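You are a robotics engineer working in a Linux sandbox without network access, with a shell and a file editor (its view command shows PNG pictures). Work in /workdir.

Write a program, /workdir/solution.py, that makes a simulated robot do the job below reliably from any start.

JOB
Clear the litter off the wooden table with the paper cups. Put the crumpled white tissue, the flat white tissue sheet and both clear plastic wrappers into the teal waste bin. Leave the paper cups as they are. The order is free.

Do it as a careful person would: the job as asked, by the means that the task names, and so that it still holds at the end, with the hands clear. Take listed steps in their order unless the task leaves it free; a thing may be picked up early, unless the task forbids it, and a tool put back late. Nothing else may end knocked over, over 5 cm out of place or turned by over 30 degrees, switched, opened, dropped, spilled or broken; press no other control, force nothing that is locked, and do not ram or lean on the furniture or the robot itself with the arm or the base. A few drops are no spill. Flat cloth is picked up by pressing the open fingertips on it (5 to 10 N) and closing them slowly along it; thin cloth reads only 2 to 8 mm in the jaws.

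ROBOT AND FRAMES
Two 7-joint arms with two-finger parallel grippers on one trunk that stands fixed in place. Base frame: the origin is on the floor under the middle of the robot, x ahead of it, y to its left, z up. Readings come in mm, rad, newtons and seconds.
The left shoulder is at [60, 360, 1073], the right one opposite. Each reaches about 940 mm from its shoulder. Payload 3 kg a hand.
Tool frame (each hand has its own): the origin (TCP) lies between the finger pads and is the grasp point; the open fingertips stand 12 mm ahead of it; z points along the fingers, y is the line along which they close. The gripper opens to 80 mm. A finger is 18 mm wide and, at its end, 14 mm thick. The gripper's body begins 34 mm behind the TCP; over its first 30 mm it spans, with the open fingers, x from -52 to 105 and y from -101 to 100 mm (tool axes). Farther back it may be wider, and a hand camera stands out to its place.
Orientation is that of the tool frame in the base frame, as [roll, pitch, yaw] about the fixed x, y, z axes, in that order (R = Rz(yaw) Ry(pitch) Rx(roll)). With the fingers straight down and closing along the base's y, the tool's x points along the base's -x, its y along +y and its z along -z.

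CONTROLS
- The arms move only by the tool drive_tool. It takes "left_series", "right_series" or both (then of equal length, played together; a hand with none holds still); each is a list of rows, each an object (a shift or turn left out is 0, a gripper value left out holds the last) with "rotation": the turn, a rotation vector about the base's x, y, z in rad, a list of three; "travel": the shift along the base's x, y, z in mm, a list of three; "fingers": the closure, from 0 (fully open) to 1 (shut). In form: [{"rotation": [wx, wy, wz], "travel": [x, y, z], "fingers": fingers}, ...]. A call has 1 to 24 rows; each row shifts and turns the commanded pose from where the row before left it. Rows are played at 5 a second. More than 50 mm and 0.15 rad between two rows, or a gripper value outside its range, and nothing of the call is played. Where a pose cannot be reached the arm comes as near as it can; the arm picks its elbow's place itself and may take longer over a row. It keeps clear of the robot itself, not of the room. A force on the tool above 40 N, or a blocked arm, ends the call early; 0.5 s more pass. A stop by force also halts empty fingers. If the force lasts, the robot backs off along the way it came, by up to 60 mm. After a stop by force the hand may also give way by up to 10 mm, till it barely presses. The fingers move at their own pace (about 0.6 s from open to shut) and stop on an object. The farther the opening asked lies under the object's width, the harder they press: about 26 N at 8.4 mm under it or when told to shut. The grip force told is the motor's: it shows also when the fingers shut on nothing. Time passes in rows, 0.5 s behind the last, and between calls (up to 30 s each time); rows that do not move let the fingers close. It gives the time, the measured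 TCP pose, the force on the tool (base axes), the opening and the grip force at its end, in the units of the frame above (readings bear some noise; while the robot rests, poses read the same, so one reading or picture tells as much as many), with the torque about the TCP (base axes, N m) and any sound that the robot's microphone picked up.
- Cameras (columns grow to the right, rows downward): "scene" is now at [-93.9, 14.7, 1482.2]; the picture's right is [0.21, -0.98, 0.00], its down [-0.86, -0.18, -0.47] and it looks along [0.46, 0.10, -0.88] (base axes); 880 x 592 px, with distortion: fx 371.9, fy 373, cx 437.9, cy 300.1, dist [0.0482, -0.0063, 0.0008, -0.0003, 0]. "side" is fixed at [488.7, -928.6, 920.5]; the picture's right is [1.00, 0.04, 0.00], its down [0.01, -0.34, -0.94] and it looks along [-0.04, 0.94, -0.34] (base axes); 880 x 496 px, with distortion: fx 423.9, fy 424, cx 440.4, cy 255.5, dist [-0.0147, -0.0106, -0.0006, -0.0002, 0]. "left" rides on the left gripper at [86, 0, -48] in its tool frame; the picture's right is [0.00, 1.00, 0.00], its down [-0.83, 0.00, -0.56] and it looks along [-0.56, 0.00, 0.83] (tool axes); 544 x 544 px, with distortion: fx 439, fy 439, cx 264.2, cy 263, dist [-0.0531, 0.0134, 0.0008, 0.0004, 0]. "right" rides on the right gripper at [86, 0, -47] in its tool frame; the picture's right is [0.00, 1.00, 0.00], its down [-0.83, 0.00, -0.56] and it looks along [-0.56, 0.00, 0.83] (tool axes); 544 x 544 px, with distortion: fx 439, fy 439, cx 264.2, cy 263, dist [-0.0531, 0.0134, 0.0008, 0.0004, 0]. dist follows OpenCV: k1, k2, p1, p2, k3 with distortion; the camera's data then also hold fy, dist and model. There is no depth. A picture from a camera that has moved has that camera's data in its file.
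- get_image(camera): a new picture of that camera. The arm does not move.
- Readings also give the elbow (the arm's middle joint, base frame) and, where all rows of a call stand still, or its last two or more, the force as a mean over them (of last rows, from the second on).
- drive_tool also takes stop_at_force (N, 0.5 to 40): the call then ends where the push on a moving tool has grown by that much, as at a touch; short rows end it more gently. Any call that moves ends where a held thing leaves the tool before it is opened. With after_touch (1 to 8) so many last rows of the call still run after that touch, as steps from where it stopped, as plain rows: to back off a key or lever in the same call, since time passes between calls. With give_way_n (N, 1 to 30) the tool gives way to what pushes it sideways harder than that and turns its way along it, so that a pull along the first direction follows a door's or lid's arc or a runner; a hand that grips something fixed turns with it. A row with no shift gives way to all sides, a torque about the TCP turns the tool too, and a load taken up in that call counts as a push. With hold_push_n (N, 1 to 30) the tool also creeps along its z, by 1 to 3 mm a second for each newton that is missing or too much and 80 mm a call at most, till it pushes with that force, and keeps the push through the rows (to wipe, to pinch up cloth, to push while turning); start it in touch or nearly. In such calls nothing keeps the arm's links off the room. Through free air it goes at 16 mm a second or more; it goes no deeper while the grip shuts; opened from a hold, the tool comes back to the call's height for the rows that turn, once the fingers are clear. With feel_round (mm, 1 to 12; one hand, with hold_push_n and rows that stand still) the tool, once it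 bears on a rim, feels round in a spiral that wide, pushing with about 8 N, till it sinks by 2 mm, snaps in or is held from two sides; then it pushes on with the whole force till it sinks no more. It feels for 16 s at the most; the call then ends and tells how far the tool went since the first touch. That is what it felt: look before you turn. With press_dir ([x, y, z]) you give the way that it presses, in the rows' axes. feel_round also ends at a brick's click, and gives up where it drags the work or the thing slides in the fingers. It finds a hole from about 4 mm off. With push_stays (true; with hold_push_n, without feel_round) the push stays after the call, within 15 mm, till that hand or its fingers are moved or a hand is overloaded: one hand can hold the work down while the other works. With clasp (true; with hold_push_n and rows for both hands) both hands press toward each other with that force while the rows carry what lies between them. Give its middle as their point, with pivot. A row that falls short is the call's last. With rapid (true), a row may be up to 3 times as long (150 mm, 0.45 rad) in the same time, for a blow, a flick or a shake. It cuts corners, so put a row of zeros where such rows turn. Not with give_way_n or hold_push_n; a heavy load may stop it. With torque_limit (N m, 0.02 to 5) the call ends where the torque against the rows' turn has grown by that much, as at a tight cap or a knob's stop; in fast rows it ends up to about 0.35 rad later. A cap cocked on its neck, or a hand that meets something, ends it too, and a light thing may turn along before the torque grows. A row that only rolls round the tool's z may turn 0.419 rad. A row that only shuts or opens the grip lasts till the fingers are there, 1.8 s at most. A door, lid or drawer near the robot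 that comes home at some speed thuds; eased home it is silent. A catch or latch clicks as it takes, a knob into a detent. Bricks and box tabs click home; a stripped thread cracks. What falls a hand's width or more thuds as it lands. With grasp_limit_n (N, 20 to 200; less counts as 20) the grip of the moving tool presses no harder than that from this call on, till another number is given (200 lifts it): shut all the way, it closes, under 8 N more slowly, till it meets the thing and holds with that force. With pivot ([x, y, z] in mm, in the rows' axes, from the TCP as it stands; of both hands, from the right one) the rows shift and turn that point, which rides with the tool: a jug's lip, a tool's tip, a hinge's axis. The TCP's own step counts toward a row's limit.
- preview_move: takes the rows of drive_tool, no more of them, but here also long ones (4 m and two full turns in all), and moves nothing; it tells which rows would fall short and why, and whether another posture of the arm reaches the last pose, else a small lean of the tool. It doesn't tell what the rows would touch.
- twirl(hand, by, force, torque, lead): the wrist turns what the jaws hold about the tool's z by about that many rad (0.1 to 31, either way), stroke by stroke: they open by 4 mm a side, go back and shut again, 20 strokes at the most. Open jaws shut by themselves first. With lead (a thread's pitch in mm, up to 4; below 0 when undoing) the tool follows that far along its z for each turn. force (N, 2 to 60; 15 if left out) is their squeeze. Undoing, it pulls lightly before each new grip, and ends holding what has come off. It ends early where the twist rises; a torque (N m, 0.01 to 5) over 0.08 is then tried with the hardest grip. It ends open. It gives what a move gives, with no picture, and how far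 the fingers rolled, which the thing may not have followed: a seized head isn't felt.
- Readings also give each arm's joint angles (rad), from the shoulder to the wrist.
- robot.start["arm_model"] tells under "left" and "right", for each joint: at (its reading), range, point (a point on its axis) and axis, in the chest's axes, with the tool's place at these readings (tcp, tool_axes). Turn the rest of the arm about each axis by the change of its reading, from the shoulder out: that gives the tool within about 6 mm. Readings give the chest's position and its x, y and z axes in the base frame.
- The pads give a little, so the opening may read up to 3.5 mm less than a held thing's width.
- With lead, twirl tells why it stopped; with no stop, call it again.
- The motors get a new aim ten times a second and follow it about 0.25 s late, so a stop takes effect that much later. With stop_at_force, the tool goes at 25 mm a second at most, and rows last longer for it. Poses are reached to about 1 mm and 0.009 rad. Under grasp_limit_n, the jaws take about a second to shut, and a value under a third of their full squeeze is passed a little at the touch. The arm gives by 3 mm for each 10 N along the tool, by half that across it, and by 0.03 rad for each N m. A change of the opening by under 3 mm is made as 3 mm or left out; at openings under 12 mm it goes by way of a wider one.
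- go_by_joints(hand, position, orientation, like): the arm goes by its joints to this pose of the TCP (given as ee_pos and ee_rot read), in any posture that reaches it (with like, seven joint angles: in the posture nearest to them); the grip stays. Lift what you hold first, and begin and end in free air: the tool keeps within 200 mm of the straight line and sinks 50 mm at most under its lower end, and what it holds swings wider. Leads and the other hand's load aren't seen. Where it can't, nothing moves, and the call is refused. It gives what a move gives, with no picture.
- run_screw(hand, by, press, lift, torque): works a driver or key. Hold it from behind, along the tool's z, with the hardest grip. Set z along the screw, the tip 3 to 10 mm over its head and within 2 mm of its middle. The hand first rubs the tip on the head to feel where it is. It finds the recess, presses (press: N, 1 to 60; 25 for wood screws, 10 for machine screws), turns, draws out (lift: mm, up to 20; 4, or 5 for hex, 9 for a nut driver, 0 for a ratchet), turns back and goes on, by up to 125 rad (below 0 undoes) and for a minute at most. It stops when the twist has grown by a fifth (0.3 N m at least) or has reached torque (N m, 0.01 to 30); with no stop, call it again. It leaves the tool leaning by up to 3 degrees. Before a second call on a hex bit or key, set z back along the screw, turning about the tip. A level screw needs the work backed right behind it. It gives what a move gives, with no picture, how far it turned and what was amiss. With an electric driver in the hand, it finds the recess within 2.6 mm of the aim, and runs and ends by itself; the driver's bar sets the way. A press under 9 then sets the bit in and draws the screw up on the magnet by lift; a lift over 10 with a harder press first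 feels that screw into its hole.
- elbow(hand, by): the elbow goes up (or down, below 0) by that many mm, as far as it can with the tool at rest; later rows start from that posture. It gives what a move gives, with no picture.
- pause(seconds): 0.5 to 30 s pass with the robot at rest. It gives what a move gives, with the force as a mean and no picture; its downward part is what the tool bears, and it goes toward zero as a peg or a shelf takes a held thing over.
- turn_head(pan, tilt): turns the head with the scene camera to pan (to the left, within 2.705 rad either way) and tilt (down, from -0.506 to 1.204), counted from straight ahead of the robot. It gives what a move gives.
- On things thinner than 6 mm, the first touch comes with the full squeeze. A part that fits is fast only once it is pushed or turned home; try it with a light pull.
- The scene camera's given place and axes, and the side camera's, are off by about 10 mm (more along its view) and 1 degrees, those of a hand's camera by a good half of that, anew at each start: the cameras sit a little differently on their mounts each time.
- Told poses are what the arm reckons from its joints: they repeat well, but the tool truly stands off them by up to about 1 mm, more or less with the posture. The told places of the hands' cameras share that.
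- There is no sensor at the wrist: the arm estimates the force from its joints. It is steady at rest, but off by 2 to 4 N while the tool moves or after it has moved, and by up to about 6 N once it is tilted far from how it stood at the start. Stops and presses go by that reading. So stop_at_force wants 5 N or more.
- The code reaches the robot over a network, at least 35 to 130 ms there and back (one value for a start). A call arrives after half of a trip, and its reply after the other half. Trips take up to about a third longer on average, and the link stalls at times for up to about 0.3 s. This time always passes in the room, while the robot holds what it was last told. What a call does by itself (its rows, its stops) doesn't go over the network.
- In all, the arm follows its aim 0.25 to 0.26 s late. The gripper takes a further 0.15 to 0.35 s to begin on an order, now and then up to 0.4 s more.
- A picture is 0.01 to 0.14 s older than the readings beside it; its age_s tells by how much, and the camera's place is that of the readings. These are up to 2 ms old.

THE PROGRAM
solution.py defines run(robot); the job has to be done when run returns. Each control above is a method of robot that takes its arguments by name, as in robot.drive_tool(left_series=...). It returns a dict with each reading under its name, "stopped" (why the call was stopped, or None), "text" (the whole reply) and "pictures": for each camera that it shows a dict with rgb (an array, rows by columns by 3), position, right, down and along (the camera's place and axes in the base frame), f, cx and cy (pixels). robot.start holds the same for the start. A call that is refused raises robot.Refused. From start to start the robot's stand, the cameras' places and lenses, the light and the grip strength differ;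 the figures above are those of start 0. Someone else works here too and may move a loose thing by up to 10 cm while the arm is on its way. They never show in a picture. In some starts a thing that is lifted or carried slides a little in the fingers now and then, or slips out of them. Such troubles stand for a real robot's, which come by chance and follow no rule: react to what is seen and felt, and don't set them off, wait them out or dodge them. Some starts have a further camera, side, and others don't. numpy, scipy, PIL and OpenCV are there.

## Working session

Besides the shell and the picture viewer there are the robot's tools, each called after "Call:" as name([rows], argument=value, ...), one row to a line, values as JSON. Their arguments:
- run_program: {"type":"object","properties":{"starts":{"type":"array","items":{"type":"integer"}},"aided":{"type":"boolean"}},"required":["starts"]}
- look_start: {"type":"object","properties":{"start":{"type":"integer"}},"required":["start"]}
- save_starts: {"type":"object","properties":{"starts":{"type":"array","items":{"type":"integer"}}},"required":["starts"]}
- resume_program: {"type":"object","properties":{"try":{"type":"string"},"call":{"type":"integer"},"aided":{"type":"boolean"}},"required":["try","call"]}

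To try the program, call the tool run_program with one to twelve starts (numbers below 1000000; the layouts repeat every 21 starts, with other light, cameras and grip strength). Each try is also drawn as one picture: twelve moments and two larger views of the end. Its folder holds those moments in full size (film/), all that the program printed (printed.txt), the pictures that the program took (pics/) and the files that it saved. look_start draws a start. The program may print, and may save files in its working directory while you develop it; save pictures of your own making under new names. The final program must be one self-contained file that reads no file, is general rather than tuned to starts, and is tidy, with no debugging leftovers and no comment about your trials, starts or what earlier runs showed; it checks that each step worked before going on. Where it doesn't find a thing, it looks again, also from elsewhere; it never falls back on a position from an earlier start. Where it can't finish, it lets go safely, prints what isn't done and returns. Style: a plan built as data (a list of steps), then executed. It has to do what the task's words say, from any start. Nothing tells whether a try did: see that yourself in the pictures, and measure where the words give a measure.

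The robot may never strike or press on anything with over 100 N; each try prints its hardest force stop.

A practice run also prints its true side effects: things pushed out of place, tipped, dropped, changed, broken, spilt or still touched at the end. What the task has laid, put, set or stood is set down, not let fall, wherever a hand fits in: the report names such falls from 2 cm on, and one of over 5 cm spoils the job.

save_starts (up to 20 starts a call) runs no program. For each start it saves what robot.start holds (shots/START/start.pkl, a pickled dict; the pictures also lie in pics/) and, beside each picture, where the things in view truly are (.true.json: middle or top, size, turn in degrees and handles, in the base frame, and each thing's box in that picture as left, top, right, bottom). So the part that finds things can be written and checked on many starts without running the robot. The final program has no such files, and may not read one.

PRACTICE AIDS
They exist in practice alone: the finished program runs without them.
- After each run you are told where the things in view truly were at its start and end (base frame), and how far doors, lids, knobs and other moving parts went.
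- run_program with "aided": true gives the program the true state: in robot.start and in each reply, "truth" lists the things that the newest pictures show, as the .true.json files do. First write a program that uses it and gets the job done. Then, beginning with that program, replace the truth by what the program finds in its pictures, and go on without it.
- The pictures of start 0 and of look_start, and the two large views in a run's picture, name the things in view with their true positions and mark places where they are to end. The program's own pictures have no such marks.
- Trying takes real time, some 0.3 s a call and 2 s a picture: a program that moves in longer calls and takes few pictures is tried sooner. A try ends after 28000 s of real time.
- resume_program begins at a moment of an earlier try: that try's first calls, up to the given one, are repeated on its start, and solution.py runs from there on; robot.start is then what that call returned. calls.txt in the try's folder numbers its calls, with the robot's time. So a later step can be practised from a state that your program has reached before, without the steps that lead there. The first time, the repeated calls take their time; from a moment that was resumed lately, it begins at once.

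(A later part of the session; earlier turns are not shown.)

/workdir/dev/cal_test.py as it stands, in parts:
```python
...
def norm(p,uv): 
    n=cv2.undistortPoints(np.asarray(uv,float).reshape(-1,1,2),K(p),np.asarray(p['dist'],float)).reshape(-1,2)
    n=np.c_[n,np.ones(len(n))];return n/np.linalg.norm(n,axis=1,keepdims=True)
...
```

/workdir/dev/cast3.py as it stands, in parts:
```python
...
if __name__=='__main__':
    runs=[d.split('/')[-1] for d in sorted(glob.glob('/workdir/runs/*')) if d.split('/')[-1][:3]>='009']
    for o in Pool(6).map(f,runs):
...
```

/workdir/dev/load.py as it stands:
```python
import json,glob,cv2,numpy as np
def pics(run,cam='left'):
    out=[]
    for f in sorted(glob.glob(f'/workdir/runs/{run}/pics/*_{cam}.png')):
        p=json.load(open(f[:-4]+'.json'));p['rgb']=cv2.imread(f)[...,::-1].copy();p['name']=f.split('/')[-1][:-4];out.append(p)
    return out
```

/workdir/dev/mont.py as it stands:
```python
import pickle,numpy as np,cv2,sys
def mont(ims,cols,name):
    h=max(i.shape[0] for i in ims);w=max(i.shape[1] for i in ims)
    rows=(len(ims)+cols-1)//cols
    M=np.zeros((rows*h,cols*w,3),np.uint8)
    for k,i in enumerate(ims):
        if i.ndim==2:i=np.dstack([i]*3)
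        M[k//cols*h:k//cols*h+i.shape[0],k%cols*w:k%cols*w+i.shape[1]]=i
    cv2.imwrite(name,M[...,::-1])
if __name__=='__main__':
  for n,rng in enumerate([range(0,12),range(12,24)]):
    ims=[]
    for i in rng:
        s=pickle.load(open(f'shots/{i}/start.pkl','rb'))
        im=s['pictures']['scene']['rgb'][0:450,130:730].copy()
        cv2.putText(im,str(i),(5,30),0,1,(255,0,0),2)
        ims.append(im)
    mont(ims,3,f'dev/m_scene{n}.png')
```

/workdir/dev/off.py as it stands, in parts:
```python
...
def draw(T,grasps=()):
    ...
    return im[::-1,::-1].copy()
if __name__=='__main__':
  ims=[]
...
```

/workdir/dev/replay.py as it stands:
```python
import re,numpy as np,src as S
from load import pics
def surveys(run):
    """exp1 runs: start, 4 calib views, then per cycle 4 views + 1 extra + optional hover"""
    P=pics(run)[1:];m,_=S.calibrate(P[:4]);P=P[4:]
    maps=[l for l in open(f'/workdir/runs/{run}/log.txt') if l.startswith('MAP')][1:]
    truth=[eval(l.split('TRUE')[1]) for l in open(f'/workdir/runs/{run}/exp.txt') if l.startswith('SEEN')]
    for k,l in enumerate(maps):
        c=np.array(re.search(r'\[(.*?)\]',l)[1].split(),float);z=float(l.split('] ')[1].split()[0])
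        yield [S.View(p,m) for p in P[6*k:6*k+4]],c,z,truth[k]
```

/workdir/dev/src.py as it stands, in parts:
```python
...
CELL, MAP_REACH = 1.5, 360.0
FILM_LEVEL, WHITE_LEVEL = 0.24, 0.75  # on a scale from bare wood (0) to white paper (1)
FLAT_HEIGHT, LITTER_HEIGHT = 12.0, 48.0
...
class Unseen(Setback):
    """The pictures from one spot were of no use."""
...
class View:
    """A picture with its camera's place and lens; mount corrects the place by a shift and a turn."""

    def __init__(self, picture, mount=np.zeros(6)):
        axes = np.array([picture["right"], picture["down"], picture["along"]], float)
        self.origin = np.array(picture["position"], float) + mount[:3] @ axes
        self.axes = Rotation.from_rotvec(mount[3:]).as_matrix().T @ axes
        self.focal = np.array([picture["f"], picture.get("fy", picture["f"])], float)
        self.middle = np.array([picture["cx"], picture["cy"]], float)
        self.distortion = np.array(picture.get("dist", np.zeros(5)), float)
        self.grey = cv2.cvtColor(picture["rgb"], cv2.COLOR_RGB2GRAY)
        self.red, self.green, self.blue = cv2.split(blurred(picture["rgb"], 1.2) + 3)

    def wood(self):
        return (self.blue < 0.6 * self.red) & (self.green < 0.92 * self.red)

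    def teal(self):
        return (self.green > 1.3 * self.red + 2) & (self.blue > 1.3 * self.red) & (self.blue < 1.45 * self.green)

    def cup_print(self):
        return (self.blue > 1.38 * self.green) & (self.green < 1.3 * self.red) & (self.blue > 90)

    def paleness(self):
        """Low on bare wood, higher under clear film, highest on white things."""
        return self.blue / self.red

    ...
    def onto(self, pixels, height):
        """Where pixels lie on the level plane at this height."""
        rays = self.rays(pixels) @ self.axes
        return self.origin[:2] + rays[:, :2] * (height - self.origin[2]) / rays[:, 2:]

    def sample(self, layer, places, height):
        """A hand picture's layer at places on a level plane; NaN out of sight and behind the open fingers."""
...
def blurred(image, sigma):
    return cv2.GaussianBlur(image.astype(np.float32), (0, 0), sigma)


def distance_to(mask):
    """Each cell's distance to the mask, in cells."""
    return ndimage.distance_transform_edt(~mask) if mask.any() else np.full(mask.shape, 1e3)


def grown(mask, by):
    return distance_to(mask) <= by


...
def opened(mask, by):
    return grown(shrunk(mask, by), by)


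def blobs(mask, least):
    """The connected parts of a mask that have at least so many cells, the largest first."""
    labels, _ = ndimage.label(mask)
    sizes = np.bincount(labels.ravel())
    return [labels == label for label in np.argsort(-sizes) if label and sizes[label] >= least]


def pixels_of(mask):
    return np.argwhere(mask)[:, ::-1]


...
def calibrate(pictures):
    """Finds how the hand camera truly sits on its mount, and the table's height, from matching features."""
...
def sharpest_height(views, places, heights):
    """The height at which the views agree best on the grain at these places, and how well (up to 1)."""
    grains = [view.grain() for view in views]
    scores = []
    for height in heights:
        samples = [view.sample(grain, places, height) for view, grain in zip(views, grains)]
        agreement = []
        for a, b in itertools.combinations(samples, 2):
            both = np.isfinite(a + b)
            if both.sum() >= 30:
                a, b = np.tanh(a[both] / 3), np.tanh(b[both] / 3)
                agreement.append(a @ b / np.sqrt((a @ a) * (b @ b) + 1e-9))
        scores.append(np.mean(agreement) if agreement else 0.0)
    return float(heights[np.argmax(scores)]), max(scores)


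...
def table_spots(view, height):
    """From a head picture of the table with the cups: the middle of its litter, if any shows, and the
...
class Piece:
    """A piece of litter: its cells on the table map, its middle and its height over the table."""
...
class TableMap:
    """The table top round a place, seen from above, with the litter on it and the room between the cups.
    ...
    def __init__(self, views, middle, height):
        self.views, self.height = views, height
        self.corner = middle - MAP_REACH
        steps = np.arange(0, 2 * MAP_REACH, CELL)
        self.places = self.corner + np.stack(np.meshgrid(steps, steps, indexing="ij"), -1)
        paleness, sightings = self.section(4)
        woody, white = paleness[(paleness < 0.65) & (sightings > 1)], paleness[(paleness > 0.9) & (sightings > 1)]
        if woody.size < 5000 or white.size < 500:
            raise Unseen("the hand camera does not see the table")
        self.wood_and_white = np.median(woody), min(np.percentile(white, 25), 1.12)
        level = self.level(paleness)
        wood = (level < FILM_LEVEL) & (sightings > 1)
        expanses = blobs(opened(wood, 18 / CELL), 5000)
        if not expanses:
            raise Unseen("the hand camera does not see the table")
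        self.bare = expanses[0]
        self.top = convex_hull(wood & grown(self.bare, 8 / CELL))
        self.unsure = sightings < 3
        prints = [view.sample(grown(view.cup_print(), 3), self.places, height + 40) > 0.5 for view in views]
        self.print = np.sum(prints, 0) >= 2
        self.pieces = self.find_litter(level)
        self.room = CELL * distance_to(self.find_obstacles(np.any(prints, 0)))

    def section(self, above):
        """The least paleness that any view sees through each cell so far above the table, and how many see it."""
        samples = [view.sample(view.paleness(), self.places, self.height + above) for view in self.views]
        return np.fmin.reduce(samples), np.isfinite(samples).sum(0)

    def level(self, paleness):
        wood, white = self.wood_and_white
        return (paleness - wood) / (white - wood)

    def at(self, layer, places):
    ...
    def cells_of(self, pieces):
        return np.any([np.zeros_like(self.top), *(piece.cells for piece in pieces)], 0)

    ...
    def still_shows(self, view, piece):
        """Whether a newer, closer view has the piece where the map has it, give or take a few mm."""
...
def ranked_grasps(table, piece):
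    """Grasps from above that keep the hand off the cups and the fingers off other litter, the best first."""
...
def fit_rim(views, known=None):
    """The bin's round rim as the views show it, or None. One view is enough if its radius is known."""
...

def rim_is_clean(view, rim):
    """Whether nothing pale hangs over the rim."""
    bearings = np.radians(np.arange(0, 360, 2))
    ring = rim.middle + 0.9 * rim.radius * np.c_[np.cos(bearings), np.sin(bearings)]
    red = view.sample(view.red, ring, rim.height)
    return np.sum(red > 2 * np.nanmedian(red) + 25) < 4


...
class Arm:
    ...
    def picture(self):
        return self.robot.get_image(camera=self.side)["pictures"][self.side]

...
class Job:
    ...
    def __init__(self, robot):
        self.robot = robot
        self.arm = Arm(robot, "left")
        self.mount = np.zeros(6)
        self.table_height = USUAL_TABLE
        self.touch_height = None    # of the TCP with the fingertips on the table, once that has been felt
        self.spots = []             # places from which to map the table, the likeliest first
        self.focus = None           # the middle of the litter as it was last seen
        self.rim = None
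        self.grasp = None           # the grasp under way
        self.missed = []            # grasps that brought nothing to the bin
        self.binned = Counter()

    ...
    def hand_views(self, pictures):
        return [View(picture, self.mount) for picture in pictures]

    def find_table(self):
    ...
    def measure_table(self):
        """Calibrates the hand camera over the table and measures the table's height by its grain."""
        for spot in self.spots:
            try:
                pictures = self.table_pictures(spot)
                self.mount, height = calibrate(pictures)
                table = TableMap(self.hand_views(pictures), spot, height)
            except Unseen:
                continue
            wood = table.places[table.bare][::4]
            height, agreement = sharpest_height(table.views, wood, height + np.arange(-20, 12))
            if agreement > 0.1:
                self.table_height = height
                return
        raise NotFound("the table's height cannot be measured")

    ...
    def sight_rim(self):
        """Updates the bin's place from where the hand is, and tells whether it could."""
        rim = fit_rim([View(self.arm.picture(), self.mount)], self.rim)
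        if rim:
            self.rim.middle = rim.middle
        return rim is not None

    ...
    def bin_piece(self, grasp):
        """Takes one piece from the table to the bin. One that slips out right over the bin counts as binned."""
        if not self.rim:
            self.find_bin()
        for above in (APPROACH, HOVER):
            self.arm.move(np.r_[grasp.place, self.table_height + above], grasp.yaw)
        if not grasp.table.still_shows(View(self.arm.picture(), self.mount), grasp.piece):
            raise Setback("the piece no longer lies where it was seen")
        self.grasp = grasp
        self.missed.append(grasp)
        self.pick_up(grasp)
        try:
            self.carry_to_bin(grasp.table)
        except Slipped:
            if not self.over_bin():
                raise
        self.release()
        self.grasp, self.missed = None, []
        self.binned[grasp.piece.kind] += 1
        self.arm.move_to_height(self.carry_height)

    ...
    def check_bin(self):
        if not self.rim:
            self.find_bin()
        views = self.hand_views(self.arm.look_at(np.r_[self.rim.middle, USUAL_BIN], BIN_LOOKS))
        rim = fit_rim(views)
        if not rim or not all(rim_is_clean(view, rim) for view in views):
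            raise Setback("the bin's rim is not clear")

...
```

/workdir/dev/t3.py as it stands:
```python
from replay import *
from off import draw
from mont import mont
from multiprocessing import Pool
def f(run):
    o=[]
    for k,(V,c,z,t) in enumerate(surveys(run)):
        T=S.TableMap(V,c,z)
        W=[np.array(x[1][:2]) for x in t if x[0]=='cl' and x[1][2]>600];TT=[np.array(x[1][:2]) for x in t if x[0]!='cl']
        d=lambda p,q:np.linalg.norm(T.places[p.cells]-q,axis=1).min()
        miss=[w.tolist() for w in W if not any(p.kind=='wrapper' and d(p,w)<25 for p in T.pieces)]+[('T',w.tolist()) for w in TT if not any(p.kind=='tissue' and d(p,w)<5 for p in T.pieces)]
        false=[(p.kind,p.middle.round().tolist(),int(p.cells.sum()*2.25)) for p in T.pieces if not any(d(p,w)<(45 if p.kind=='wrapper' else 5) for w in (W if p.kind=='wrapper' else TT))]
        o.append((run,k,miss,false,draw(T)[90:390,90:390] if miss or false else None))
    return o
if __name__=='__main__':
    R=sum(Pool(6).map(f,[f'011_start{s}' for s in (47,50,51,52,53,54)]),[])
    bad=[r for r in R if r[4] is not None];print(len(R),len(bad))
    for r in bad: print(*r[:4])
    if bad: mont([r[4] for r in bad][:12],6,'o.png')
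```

```bash
cd /workdir/dev; python - <<'E'
s=open('src.py').read()
def rep(a,b,n=1):
    global s
    assert s.count(a)==n,(s.count(a),a)
    s=s.replace(a,b)
rep('''    """A picture with its camera's place and lens; mount corrects the place by a shift and a turn."""

    def __init__(self, picture, mount=np.zeros(6)):
''','''    """A picture with its camera's place and lens, and its colours as shares of the camera's white.
    The mount corrects the camera's place by a shift and a turn."""

    def __init__(self, picture, white=None, mount=np.zeros(6)):
        white = white_of([picture]) if white is None else white
''')
rep('''        self.red, self.green, self.blue = cv2.split(blurred(picture["rgb"], 1.2) + 3)
''','''        self.red, self.green, self.blue = cv2.split(np.minimum(colours_of(picture) / white, 255 / white.max()))
''')
rep('(self.blue < 0.6 * self.red) & (self.green < 0.92 * self.red)','(self.blue < 0.5 * self.red) & (self.green < 0.85 * self.red)')
rep('(self.green > 1.3 * self.red + 2) & (self.blue > 1.3 * self.red) & (self.blue < 1.45 * self.green)',
    '(self.green > 1.2 * self.red + 0.01) & (self.blue > 1.1 * self.red) & (self.blue < 1.32 * self.green)')
rep('(self.blue > 1.38 * self.green) & (self.green < 1.3 * self.red) & (self.blue > 90)',
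    '(self.blue > 1.26 * self.green) & (self.green < 1.2 * self.red) & (self.blue > 0.43)')
rep('''"""Low on bare wood, higher under clear film, highest on white things."""''','''"""Low on bare wood, higher under clear film, 1 on white and grey things."""''')
rep('''def distance_to(mask):''','''def colours_of(picture):
    """A picture's colours, smoothed and lifted a little so that their ratios stay calm in the dark."""
    return blurred(picture["rgb"], 1.2) + 3


def white_of(pictures):
    """The colour in which a camera shows white: that of the things brightest in blue, unless overexposed."""
    colours = np.concatenate([colours_of(picture).reshape(-1, 3) for picture in pictures])
    colours = colours[colours.max(1) < 250]
    return np.median(colours[colours[:, 2] >= np.percentile(colours[:, 2], 95)], 0)


def distance_to(mask):''')
rep('''        woody, white = paleness[(paleness < 0.65) & (sightings > 1)], paleness[(paleness > 0.9) & (sightings > 1)]
        if woody.size < 5000 or white.size < 500:
            raise Unseen("the hand camera does not see the table")
        self.wood_and_white = np.median(woody), min(np.percentile(white, 25), 1.12)
''','''        woody = paleness[(paleness < 0.55) & (sightings > 1)]
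        if woody.size < 5000:
            raise Unseen("the hand camera does not see the table")
        self.wood_paleness = np.median(woody)
''')
rep('''        wood, white = self.wood_and_white
        return (paleness - wood) / (white - wood)
''','''        return (paleness - self.wood_paleness) / (1 - self.wood_paleness)
''')
rep('FILM_LEVEL, WHITE_LEVEL = 0.24, 0.75','FILM_LEVEL, WHITE_LEVEL = 0.21, 0.75')
rep('''def rim_is_clean(view, rim):
    """Whether nothing pale hangs over the rim."""
    bearings = np.radians(np.arange(0, 360, 2))
    ring = rim.middle + 0.9 * rim.radius * np.c_[np.cos(bearings), np.sin(bearings)]
    red = view.sample(view.red, ring, rim.height)
    return np.sum(red > 2 * np.nanmedian(red) + 25) < 4
''','''def rim_is_clean(views, rim):
    """Whether nothing pale hangs over the rim. Such a thing would show at the same place in all views."""
    bearings = np.radians(np.arange(0, 360, 2))
    ring = rim.middle + 0.94 * rim.radius * np.c_[np.cos(bearings), np.sin(bearings)]
    red = np.fmin.reduce([view.sample(view.red, ring, rim.height) for view in views])
    return np.sum(red > 2 * np.nanmedian(red) + 0.1) < 4
''')
rep('not all(rim_is_clean(view, rim) for view in views)','not rim_is_clean(views, rim)')
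rep('''        self.mount = np.zeros(6)
''','''        self.white = None           # of the hand camera
        self.mount = np.zeros(6)    # of the hand camera
''')
rep('''        return [View(picture, self.mount) for picture in pictures]
''','''        return [View(picture, self.white, self.mount) for picture in pictures]

    def hand_view(self):
        return View(self.arm.picture(), self.white, self.mount)
''')
rep('fit_rim([View(self.arm.picture(), self.mount)], self.rim)','fit_rim([self.hand_view()], self.rim)')
rep('still_shows(View(self.arm.picture(), self.mount), grasp.piece)','still_shows(self.hand_view(), grasp.piece)')
rep('''                self.mount, height = calibrate(pictures)
''','''                self.white = white_of(pictures)
                self.mount, height = calibrate(pictures)
''')
open('src.py','w').write(s)
E
cat > col.py <<'E'
import numpy as np,cv2,src as S
from load import pics
from mont import mont
ims=[]
for r in ('014_start68','014_start64','010_start49'):
    P=pics(r);w=S.white_of(P[1:5])
    for v in (S.View(pics(r,'scene')[1]),S.View(P[3],w),S.View(P[5],w),S.View(P[-1],w)):
        im=np.clip(np.dstack([v.red,v.green,v.blue])*200,0,255).astype(np.uint8)
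        for m,c in((v.wood(),(255,160,0)),(v.teal(),(0,255,0)),(v.cup_print(),(255,0,255))): im[m]=im[m]//2+np.array(c,np.uint8)//2
        if im.shape[1]>600: im=im[:544,170:714]
        ims.append(cv2.resize(im,(380,380),interpolation=cv2.INTER_AREA))
    v=S.View(P[5],w);t=S.opened(v.teal(),2);fl=~S.grown(t,6)&(v.paleness()>.8)&(v.red>.15)
    for n,m in(('teal',t),('floor',fl)): print(r,n,[np.percentile(q[m],[1,50,99]).round(2) for q in(v.green/v.red,v.blue/v.red,v.blue/v.green)])
mont(ims,4,'o.png')
E
python col.py
```

```text
014_start68 teal [array([1.25, 1.53, 2.05]), array([1.35, 1.72, 2.38]), array([1.07, 1.12, 1.18])]
014_start68 floor [array([0.95, 1.01, 1.08]), array([0.92, 1.05, 1.14]), array([0.96, 1.03, 1.06])]
014_start64 teal [array([1.24, 1.43, 1.78]), array([1.32, 1.57, 2.01]), array([1.05, 1.1 , 1.14])]
014_start64 floor [array([0.91, 1.  , 1.06]), array([0.86, 1.02, 1.09]), array([0.94, 1.02, 1.06])]
010_start49 teal [array([1.25, 1.48, 1.93]), array([1.34, 1.64, 2.22]), array([1.06, 1.11, 1.16])]
010_start49 floor [array([0.92, 1.  , 1.05]), array([0.88, 1.02, 1.1 ]), array([0.96, 1.02, 1.06])]
```

View /workdir/dev/o.png

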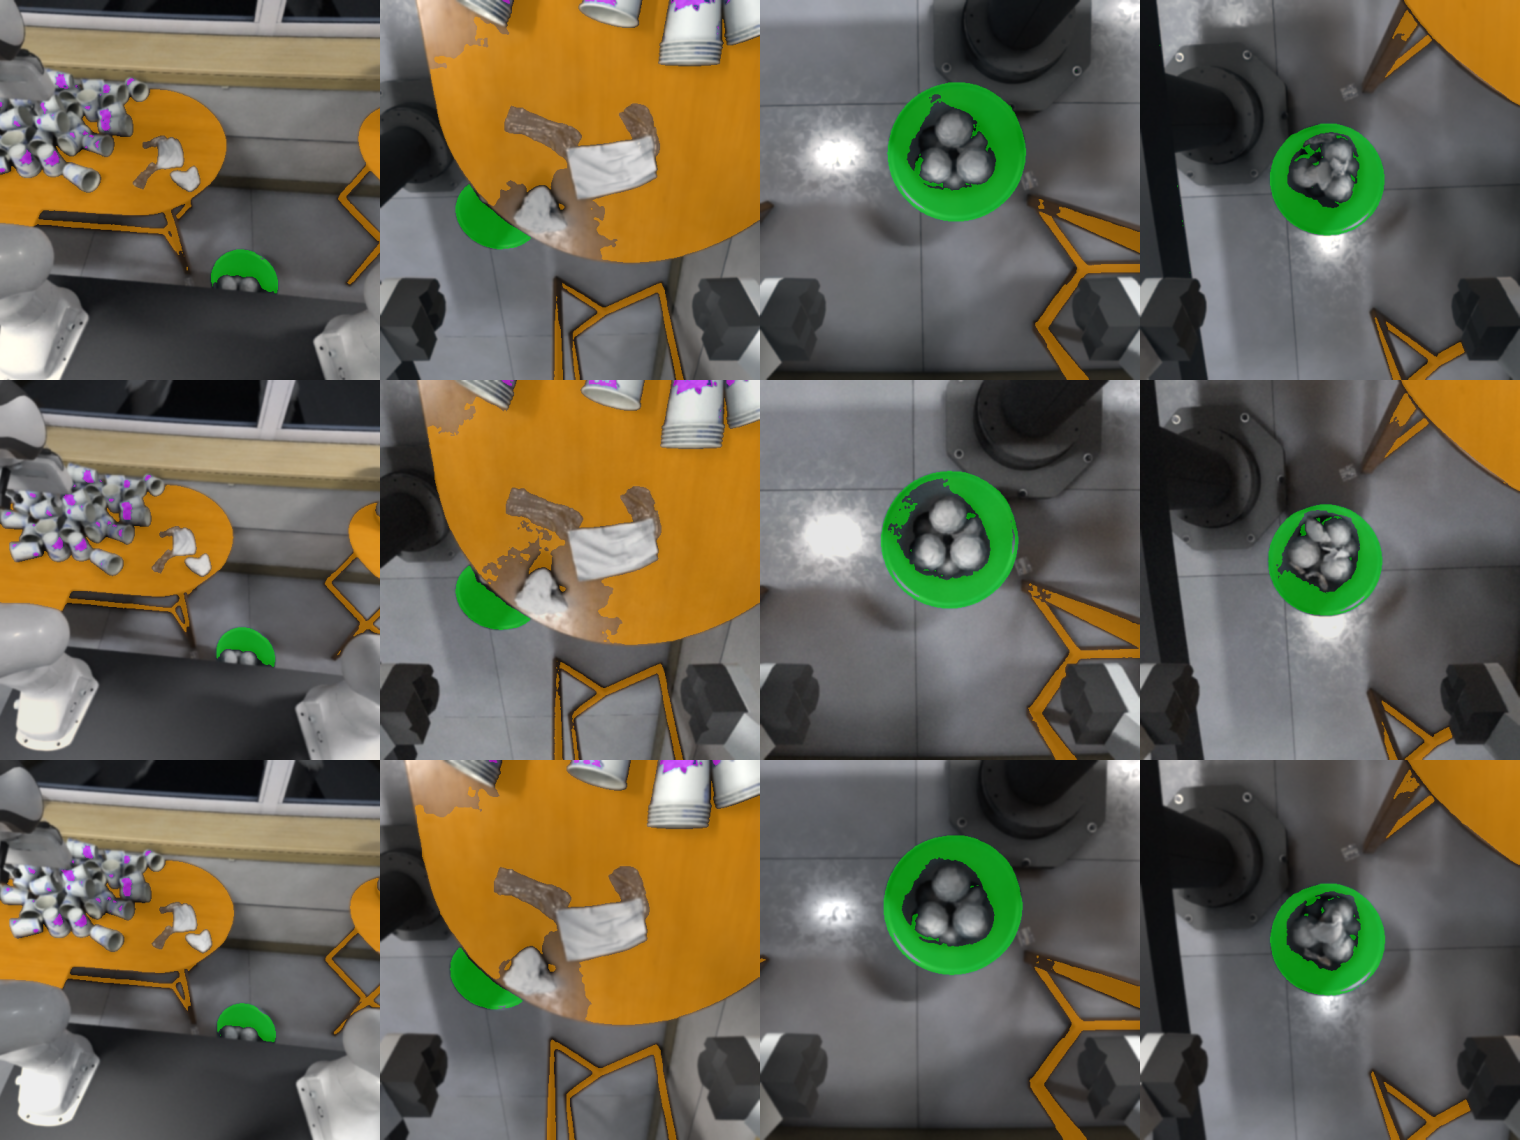

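```bash
cd /workdir/dev; sed -i 's/(self.green > 1.2 \* self.red + 0.01) \& (self.blue > 1.1 \* self.red) \& (self.blue < 1.32 \* self.green)/(self.green > 1.15 * self.red + 0.01) \& (self.blue > 1.1 * self.red) \& (self.blue < 1.3 * self.green)/' src.py; grep -n "1.15 \* self.red" src.py
cat > stress.py <<'E'
import glob,sys,numpy as np,cv2,src as S,re,pickle,warnings,traceback
warnings.simplefilter('ignore')
from load import pics
from multiprocessing import Pool
from off import draw
from mont import mont
cv2.setNumThreads(1)
def spoil(P,r,k):
    if not k: return P,''
    c=np.exp(r.uniform(-.35,.35)*k);g=np.exp(r.uniform(-.06,.06)*k);e=np.exp(r.uniform(-.55,.4)*k);bl=r.uniform(0,1.3)*k;n=r.uniform(0,5)*k;ga=np.exp(r.uniform(-.12,.12)*k)
    gain=e*np.array([c**-.5,g,c**.5]);o=[]
    for p in P:
        a=255*(p['rgb']/255.)**ga*gain
        if bl>.3: a=cv2.GaussianBlur(a,(0,0),bl)
        o.append(dict(p,rgb=np.clip(a+r.normal(0,n+1e-6,a.shape),0,255).astype(np.uint8)))
    return o,f'cast{c:.2f} g{g:.2f} exp{e:.2f} blur{bl:.1f} noise{n:.1f} gam{ga:.2f}'
def f(a):
    run,seed,k=a;r=np.random.default_rng([seed,int(run.split('start')[1])]);n=int(run.split('start')[1])%21
    off=np.array([50,0]) if n in(0,3,6) else np.array([0,-50]) if n in(1,4,7,9) else np.zeros(2)
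    A=pics(run);P,d=spoil(A[1:7]+A[-2:],r,k);H,dh=spoil(pics(run,'scene')[1:2],r,k);bad=[];im=None
    try:
        hv=S.View(H[0]);lit,sp=S.table_spots(hv,730)
        if lit is None or np.linalg.norm(lit-off-[585,140])>90: bad.append(('head litter',lit,dh))
        t=S.blobs(S.opened(hv.teal(),1),200)
        if not t or np.linalg.norm(hv.onto(S.pixels_of(t[0]),300).mean(0)-off-[345,-172])>130: bad.append(('head bin',dh))
        c=np.array([585,140])+off
        w=S.white_of(P[:4]);m,h=S.calibrate(P[:4]);V=[S.View(p,w,m) for p in P]
        R=S.TableMap(V[:4],c,h);z,ag=S.sharpest_height(V[:4],R.places[R.bare][::4],h+np.arange(-20,12))
        if abs(z-710.5)>7 or ag<.12: bad.append(('z',z,ag))
        T=S.TableMap(V[:4],c,z)
        want=[('tissue',False,[528,72]),('tissue',True,[648,146]),('wrapper',True,[538,213]),('wrapper',True,[688,226])]
        got=[(p.kind,p.flat,p.middle) for p in T.pieces]
        if len(got)!=4 or not all(any(g[:2]==x[:2] and np.linalg.norm(g[2]-off-x[2])<18 for g in got) for x in want):
            bad.append(('map',[(p.kind[0],(p.middle-off).round().tolist(),int(p.height),int(p.cells.sum()*2.25)) for p in T.pieces]));im=draw(T)[90:390,90:390]
        for VV in(V[4:6],V[6:]):
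            rim=S.fit_rim(VV)
            if not rim or np.linalg.norm(rim.middle-off-[345,-172])>12: bad.append(('rim',rim))
            elif not S.rim_is_clean(VV,rim): bad.append('unclean')
    except Exception as e: bad.append(repr(e))
    return run,seed,d,bad,im,locals().get('ag'),locals().get('z')
if __name__=='__main__':
    runs=[d.split('/')[-1] for d in sorted(glob.glob('/workdir/runs/*')) if d.split('/')[-1][:3] in('008','010','012','014')]
    k=float(sys.argv[1]);R=Pool(6).map(f,[(r,s,k) for r in runs for s in range(int(sys.argv[2]))])
    B=[x for x in R if x[3]];print(len(R),'bad',len(B),'agreement',np.percentile([x[5] for x in R if x[5]],[0,5,50]).round(2),'z',np.percentile([x[6] for x in R if x[5]],[0,5,50,95,100]).round(1))
    for x in B[:30]: print(*x[:4])
    I=[x[4] for x in B if x[4] is not None]
    if I: mont(I[:10],5,'o.png')
E
nproc; export OMP_NUM_THREADS=1 OPENBLAS_NUM_THREADS=1; time python stress.py 0 1; time python stress.py 1 3
```

```text
85:        return (self.green > 1.15 * self.red + 0.01) & (self.blue > 1.1 * self.red) & (self.blue < 1.3 * self.green)
2
24 bad 19 agreement [0.4  0.42 0.48] z [707.1 707.3 710.9 713.4 714.7]
008_start11 0  ['unclean', 'unclean']
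008_start12 0  ['unclean', 'unclean']
008_start13 0  ['unclean', 'unclean']
008_start14 0  ['unclean', 'unclean']
008_start15 0  ['unclean', 'unclean']
008_start16 0  ['unclean', 'unclean']
008_start22 0  ['unclean', 'unclean']
010_start44 0  ['unclean']
010_start45 0  ['unclean', 'unclean']
010_start46 0  ['unclean', 'unclean']
010_start47 0  ['unclean', 'unclean']
010_start49 0  ['unclean', 'unclean']
012_start55 0  ['unclean', 'unclean']
012_start56 0  ['unclean', 'unclean']
012_start57 0  ['unclean', 'unclean']
012_start58 0  ['unclean', 'unclean']
012_start59 0  ['unclean', 'unclean']
014_start58 0  ['unclean', 'unclean']
014_start68 0  ['unclean', 'unclean']
72 bad 53 agreement [0.39 0.41 0.46] z [706.6 708.1 711.3 714.6 715.9]
008_start11 0 cast1.01 g0.96 exp0.82 blur0.2 noise4.8 gam1.05 ['unclean', 'unclean']
008_start11 1 cast0.73 g1.00 exp1.13 blur0.8 noise3.1 gam0.96 ['unclean', 'unclean']
008_start12 0 cast0.95 g1.02 exp0.76 blur0.3 noise2.2 gam1.12 ['unclean', 'unclean']
008_start12 1 cast1.13 g1.00 exp0.60 blur0.3 noise3.0 gam0.95 ['unclean', 'unclean']
008_start12 2 cast1.24 g0.94 exp0.90 blur1.1 noise3.3 gam1.09 ['unclean', 'unclean']
008_start13 0 cast1.06 g0.95 exp0.86 blur0.5 noise2.9 gam0.98 ['unclean']
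008_start13 1 cast1.37 g1.05 exp0.64 blur0.1 noise1.4 gam1.05 ['unclean', 'unclean']
008_start13 2 cast1.28 g0.96 exp0.92 blur0.9 noise1.9 gam1.03 ['unclean', 'unclean']
008_start14 0 cast1.04 g0.96 exp1.29 blur0.4 noise3.7 gam1.02 ['unclean', 'unclean']
008_start14 1 cast1.06 g1.03 exp0.93 blur1.1 noise3.2 gam0.98 ['unclean', 'unclean']
008_start14 2 cast0.71 g1.03 exp1.12 blur1.2 noise4.4 gam1.01 ['unclean', 'unclean']
008_start15 0 cast1.09 g0.98 exp1.21 blur0.2 noise3.7 gam1.12 ['unclean', 'unclean']
008_start15 1 cast1.37 g1.02 exp1.14 blur1.3 noise4.0 gam1.06 ['unclean', 'unclean']
008_start15 2 cast0.83 g0.97 exp1.01 blur0.4 noise3.1 gam1.01 ['unclean', 'unclean']
008_start16 0 cast1.22 g1.01 exp1.14 blur1.2 noise0.9 gam0.93 ['unclean', 'unclean']
008_start16 1 cast0.80 g1.02 exp0.85 blur0.0 noise2.1 gam0.95 ['unclean', 'unclean']
008_start16 2 cast0.86 g1.03 exp0.89 blur0.6 noise0.6 gam1.07 ['unclean', 'unclean']
008_start22 1 cast0.86 g1.05 exp0.75 blur0.8 noise0.7 gam0.98 ['unclean', 'unclean']
008_start22 2 cast0.79 g1.00 exp0.88 blur0.4 noise3.4 gam1.11 ['unclean', 'unclean']
010_start44 1 cast1.33 g0.99 exp1.39 blur1.2 noise3.3 gam0.95 ['unclean']
010_start44 2 cast1.36 g0.99 exp0.59 blur1.1 noise3.3 gam1.09 ['unclean']
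010_start45 0 cast0.85 g0.95 exp0.61 blur0.6 noise0.3 gam1.11 ['unclean', 'unclean']
010_start45 1 cast1.04 g0.96 exp0.90 blur1.0 noise0.4 gam0.89 ['unclean']
010_start45 2 cast1.12 g0.96 exp0.71 blur1.2 noise3.2 gam1.08 ['unclean', 'unclean']
010_start46 0 cast1.35 g1.00 exp1.14 blur0.3 noise2.9 gam0.94 ['unclean', 'unclean']
010_start46 1 cast0.88 g0.99 exp0.80 blur0.2 noise1.2 gam0.92 ['unclean']
010_start46 2 cast1.26 g1.01 exp1.00 blur0.2 noise1.4 gam0.92 ['unclean', 'unclean']
010_start47 0 cast1.06 g0.99 exp1.45 blur0.4 noise0.3 gam1.11 ['unclean', 'unclean']
010_start47 1 cast0.74 g0.94 exp0.98 blur0.1 noise0.5 gam1.09 ['unclean', 'unclean']
010_start47 2 cast1.11 g1.04 exp0.76 blur1.0 noise1.8 gam1.01 ['unclean', 'unclean']
real	0m44.039s
user	1m23.666s
sys	0m1.986s

real	2m22.506s
user	4m34.145s
sys	0m4.316s
```

```bash
cd /workdir/dev; cat > rimt.py <<'E'
import glob,numpy as np,src as S
from load import pics
runs=[d.split('/')[-1] for d in sorted(glob.glob('/workdir/runs/*')) if d.split('/')[-1][:3] in('008','010','012','014')]
b=np.radians(np.arange(0,360,2));O=[]
for r in runs:
    P=pics(r);w=S.white_of(P[1:5]);m,_=S.calibrate(P[1:5]);V=[S.View(p,w,m) for p in P[-2:]];rim=S.fit_rim(V);o=[]
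    for k in(.86,.9,.94,.97):
        ring=rim.middle+k*rim.radius*np.c_[np.cos(b),np.sin(b)]
        red=np.fmin.reduce([v.sample(v.red,ring,rim.height) for v in V])
        pale=np.all([v.sample(~v.teal()&(v.red>.3),ring,rim.height)>.5 for v in V],0)
        o.append([np.nanmedian(red),np.sort(red)[-4],pale.sum()])
    O.append(o)
O=np.array(O);print(O.min(0).round(2));print(O.max(0).round(2))
E
python rimt.py
```

```text
[[0.18 0.25 0.  ]
 [0.18 0.27 0.  ]
 [0.19 0.53 0.  ]
 [0.17 0.39 0.  ]]
[[0.26 0.32 0.  ]
 [0.28 0.41 0.  ]
 [0.29 0.73 8.  ]
 [0.25 0.53 0.  ]]
```

```bash
cd /workdir/dev; python - <<'E'
s=open('src.py').read()
a=s.index('    ring = rim.middle + 0.94');b=s.index('# ----',a)
s=s[:a]+'''    ring = rim.middle + 0.88 * rim.radius * np.c_[np.cos(bearings), np.sin(bearings)]
    pale = [view.sample(~view.teal() & (view.red > 0.3), ring, rim.height) > 0.5 for view in views]
    return np.all(pale, 0).sum() < 4


'''+s[b:]
open('src.py','w').write(s)
E
sed -i 's/Pool(6)/Pool(2)/' stress.py; export OMP_NUM_THREADS=1 OPENBLAS_NUM_THREADS=1; time python stress.py 0 1; time python stress.py 1 4; time python stress.py 1.5 3
```

```text
24 bad 0 agreement [0.4  0.42 0.48] z [707.1 707.3 710.9 713.4 714.7]
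96 bad 0 agreement [0.36 0.39 0.46] z [706.6 708.  711.3 714.5 716.5]
72 bad 8 agreement [0.3  0.35 0.44] z [706.8 707.8 711.6 714.6 715.9]
008_start13 1 cast1.60 g1.08 exp0.51 blur0.1 noise2.2 gam1.08 [('head litter', array([436.7568822 , 915.11003729]), 'cast1.45 g1.06 exp1.42 blur0.8 noise7.2 gam0.92')]
008_start15 0 cast1.14 g0.96 exp1.32 blur0.4 noise5.6 gam1.19 [('head litter', None, 'cast1.06 g1.05 exp1.69 blur1.7 noise0.3 gam0.87')]
008_start16 1 cast0.72 g1.03 exp0.79 blur0.0 noise3.2 gam0.93 [('head litter', None, 'cast1.61 g0.94 exp1.58 blur0.7 noise0.5 gam0.87')]
010_start44 1 cast1.54 g0.98 exp1.64 blur1.8 noise5.0 gam0.93 [('head litter', None, 'cast1.50 g0.97 exp1.46 blur1.0 noise4.7 gam0.93')]
012_start57 2 cast1.61 g1.08 exp0.61 blur1.6 noise1.1 gam1.10 [('head litter', None, 'cast1.39 g1.05 exp1.72 blur1.6 noise3.2 gam0.87')]
012_start63 1 cast1.37 g1.09 exp0.97 blur0.3 noise5.4 gam0.85 ['unclean']
014_start58 0 cast1.05 g1.02 exp0.57 blur1.8 noise4.8 gam1.04 ['Unseen("the hand camera\'s pictures do not agree")']
014_start68 1 cast0.80 g0.93 exp0.68 blur0.5 noise3.7 gam0.91 [('rim', None)]
real	0m43.329s
user	1m22.401s
sys	0m1.313s

real	2m51.910s
user	5m27.390s
sys	0m6.270s

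real	2m8.523s
user	4m3.369s
sys	0m3.025s
```

```bash
cd /workdir/dev; sed -i 's/P=pics(run)\[1:\];m,_=S.calibrate(P\[:4\]);P=P\[4:\]/P=pics(run)[1:];w=S.white_of(P[:4]);m,_=S.calibrate(P[:4]);P=P[4:]/; s/S.View(p,m)/S.View(p,w,m)/' replay.py; sed -i 's/Pool(6)/Pool(2)/' t3.py; export OMP_NUM_THREADS=1 OPENBLAS_NUM_THREADS=1; time python t3.py; cat exp1.py | head -60
```

```text
70 1
011_start54 11 [[657, 205]] []

def run(robot):
    job=Job(robot);arm=job.arm;rng=np.random.default_rng(int(abs(robot.start['left_ee_pos'][0])*10))
    job.make_room();job.find_table();job.measure_table()
    out=open('exp.txt','w')
    for k in range(14):
        try: table=job.map_table(job.focus)
        except Setback as e: print('map',e,file=out);break
        truth=[(t['name'][:2],[int(v) for v in t['centre']]) for t in robot.get_image(camera='left').get('truth',[]) if 'tissue' in t['name'] or 'wrapper' in t['name']]
        print('SEEN',[(p.kind[0],p.middle.round().astype(int).tolist(),int(p.height),int(p.cells.sum()*2.25)) for p in table.pieces],'TRUE',truth,file=out,flush=True)
        W=[p for p in table.pieces if p.kind==WRAPPER]
        if not W: break
        piece=min(W,key=lambda p:p.middle[0]) if k%3!=1 else max(W,key=lambda p:p.middle[0])
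        g=job.fresh_grasp(table,piece)
        if not g: print('nograsp',file=out);continue
        for above in (APPROACH,HOVER): arm.move(np.r_[g.place,job.table_height+above],g.yaw)
        still=table.still_shows(View(arm.picture(),job.mount),piece)
        arm.set_opening(g.opening);arm.move(np.r_[g.place,job.table_height+34],g.yaw,travel=20)
        arm.feel_down(job.table_height+2);z=arm.position[2];v='ABCD'[rng.integers(4)];st=[]
        if v=='A': st=[arm.set_opening(13,rows=11,hold_push_n=6),arm.set_opening(0)]
        if v=='B': st=[arm.set_opening(13,rows=11),arm.set_opening(0)]
        if v=='C': st=[arm.set_opening(28,rows=8,hold_push_n=5),arm.drive([{'travel':[0,0,2.0]}]),arm.set_opening(13,rows=3),arm.set_opening(0)]
        if v=='D': st=[arm.drive([{'travel':[0,0,1.0]}]),arm.set_opening(13,rows=11),arm.set_opening(0)]
        w0,f0,F=arm.reading('gripper_width'),arm.reading('grip_force'),arm.reading('wrist_force')[2]
        try: arm.move_to_height(job.table_height+90,travel=15)
        except Setback as e: st.append(str(e))
        print('TRY',v,k,still,z,w0,f0,F,arm.holding,arm.reading('gripper_width'),arm.reading('grip_force'),[x[17:75] for x in st if x],file=out,flush=True)
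        try:
            arm.move_to_height(z+14,travel=15)
        except Setback as e: print('down',e,file=out)
        arm.set_opening(64,rows=3);arm.move_to_height(job.carry_height);arm.set_opening(80)
real	0m35.190s
user	1m1.984s
sys	0m0.552s
```

```bash
cd /workdir/dev; cat > reach.py <<'E'
import numpy as np,cv2,src as S,copy
from load import pics
from off import draw
from mont import mont
P=pics('014_start58');w=S.white_of(P[1:5]);m,h=S.calibrate(P[1:5]);V=[S.View(p,w,m) for p in P[1:5]]
T=S.TableMap(V,np.array([600,200.]),710);ims=[]
low=(T.level(T.section(15)[0])>.6)&~S.grown(T.cells_of(T.pieces),8)
for p in T.pieces:
    im=draw(T)[::-1,::-1].copy();n=[0,0]
    for dx in range(-100,101,25):
        for dy in range(0,101,25):
            if np.hypot(dx,dy)>101: continue
            c=np.roll(p.cells,(int(dx/1.5),int(dy/1.5)),(0,1));q=S.Piece(p.kind,c,p.middle+[dx,dy],p.height)
            if (c&low).any(): col=(90,90,255)
            else:
                T2=copy.copy(T);T2.pieces=[q];ok=len(S.ranked_grasps(T2,q))>0;col=(0,255,0) if ok else (255,0,0);n[ok]+=1
            a=((q.middle-T.corner)/1.5).astype(int);cv2.circle(im,(int(a[1]),int(a[0])),3,col,-1)
    print(p.kind,p.middle.round(),n);ims.append(im[::-1,::-1][60:400,40:380].copy())
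mont(ims,4,'o.png')
E
time python reach.py
```

```text
tissue [646. 143.] [0, 29]
tissue [526.  70.] [0, 23]
wrapper [540. 211.] [0, 28]
wrapper [687. 217.] [3, 23]
real	0m31.845s
user	0m32.147s
sys	0m0.092s
```

View /workdir/dev/o.png

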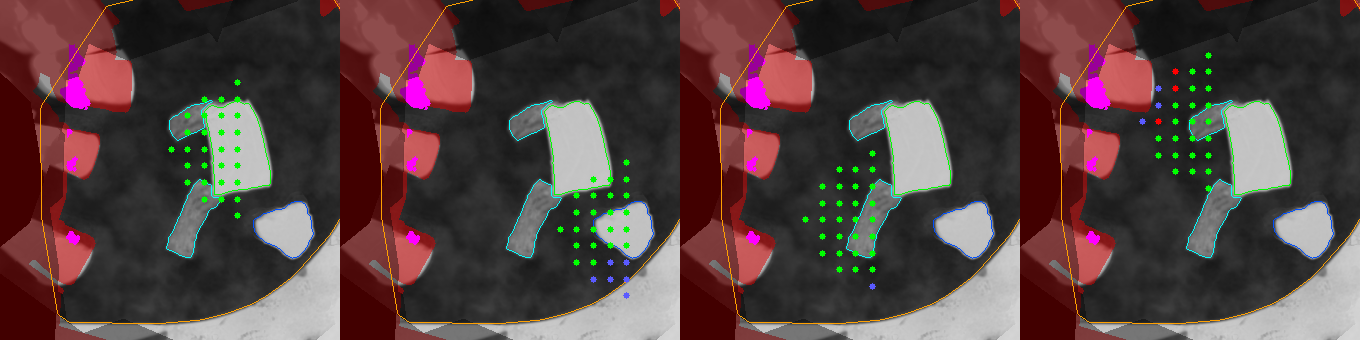

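```bash
cd /workdir/dev; awk 'length>120{print FILENAME": "FNR": "length}' src.py; cat src.py shim.py faults.py > ../solution.py
```

```text
(no output)
```

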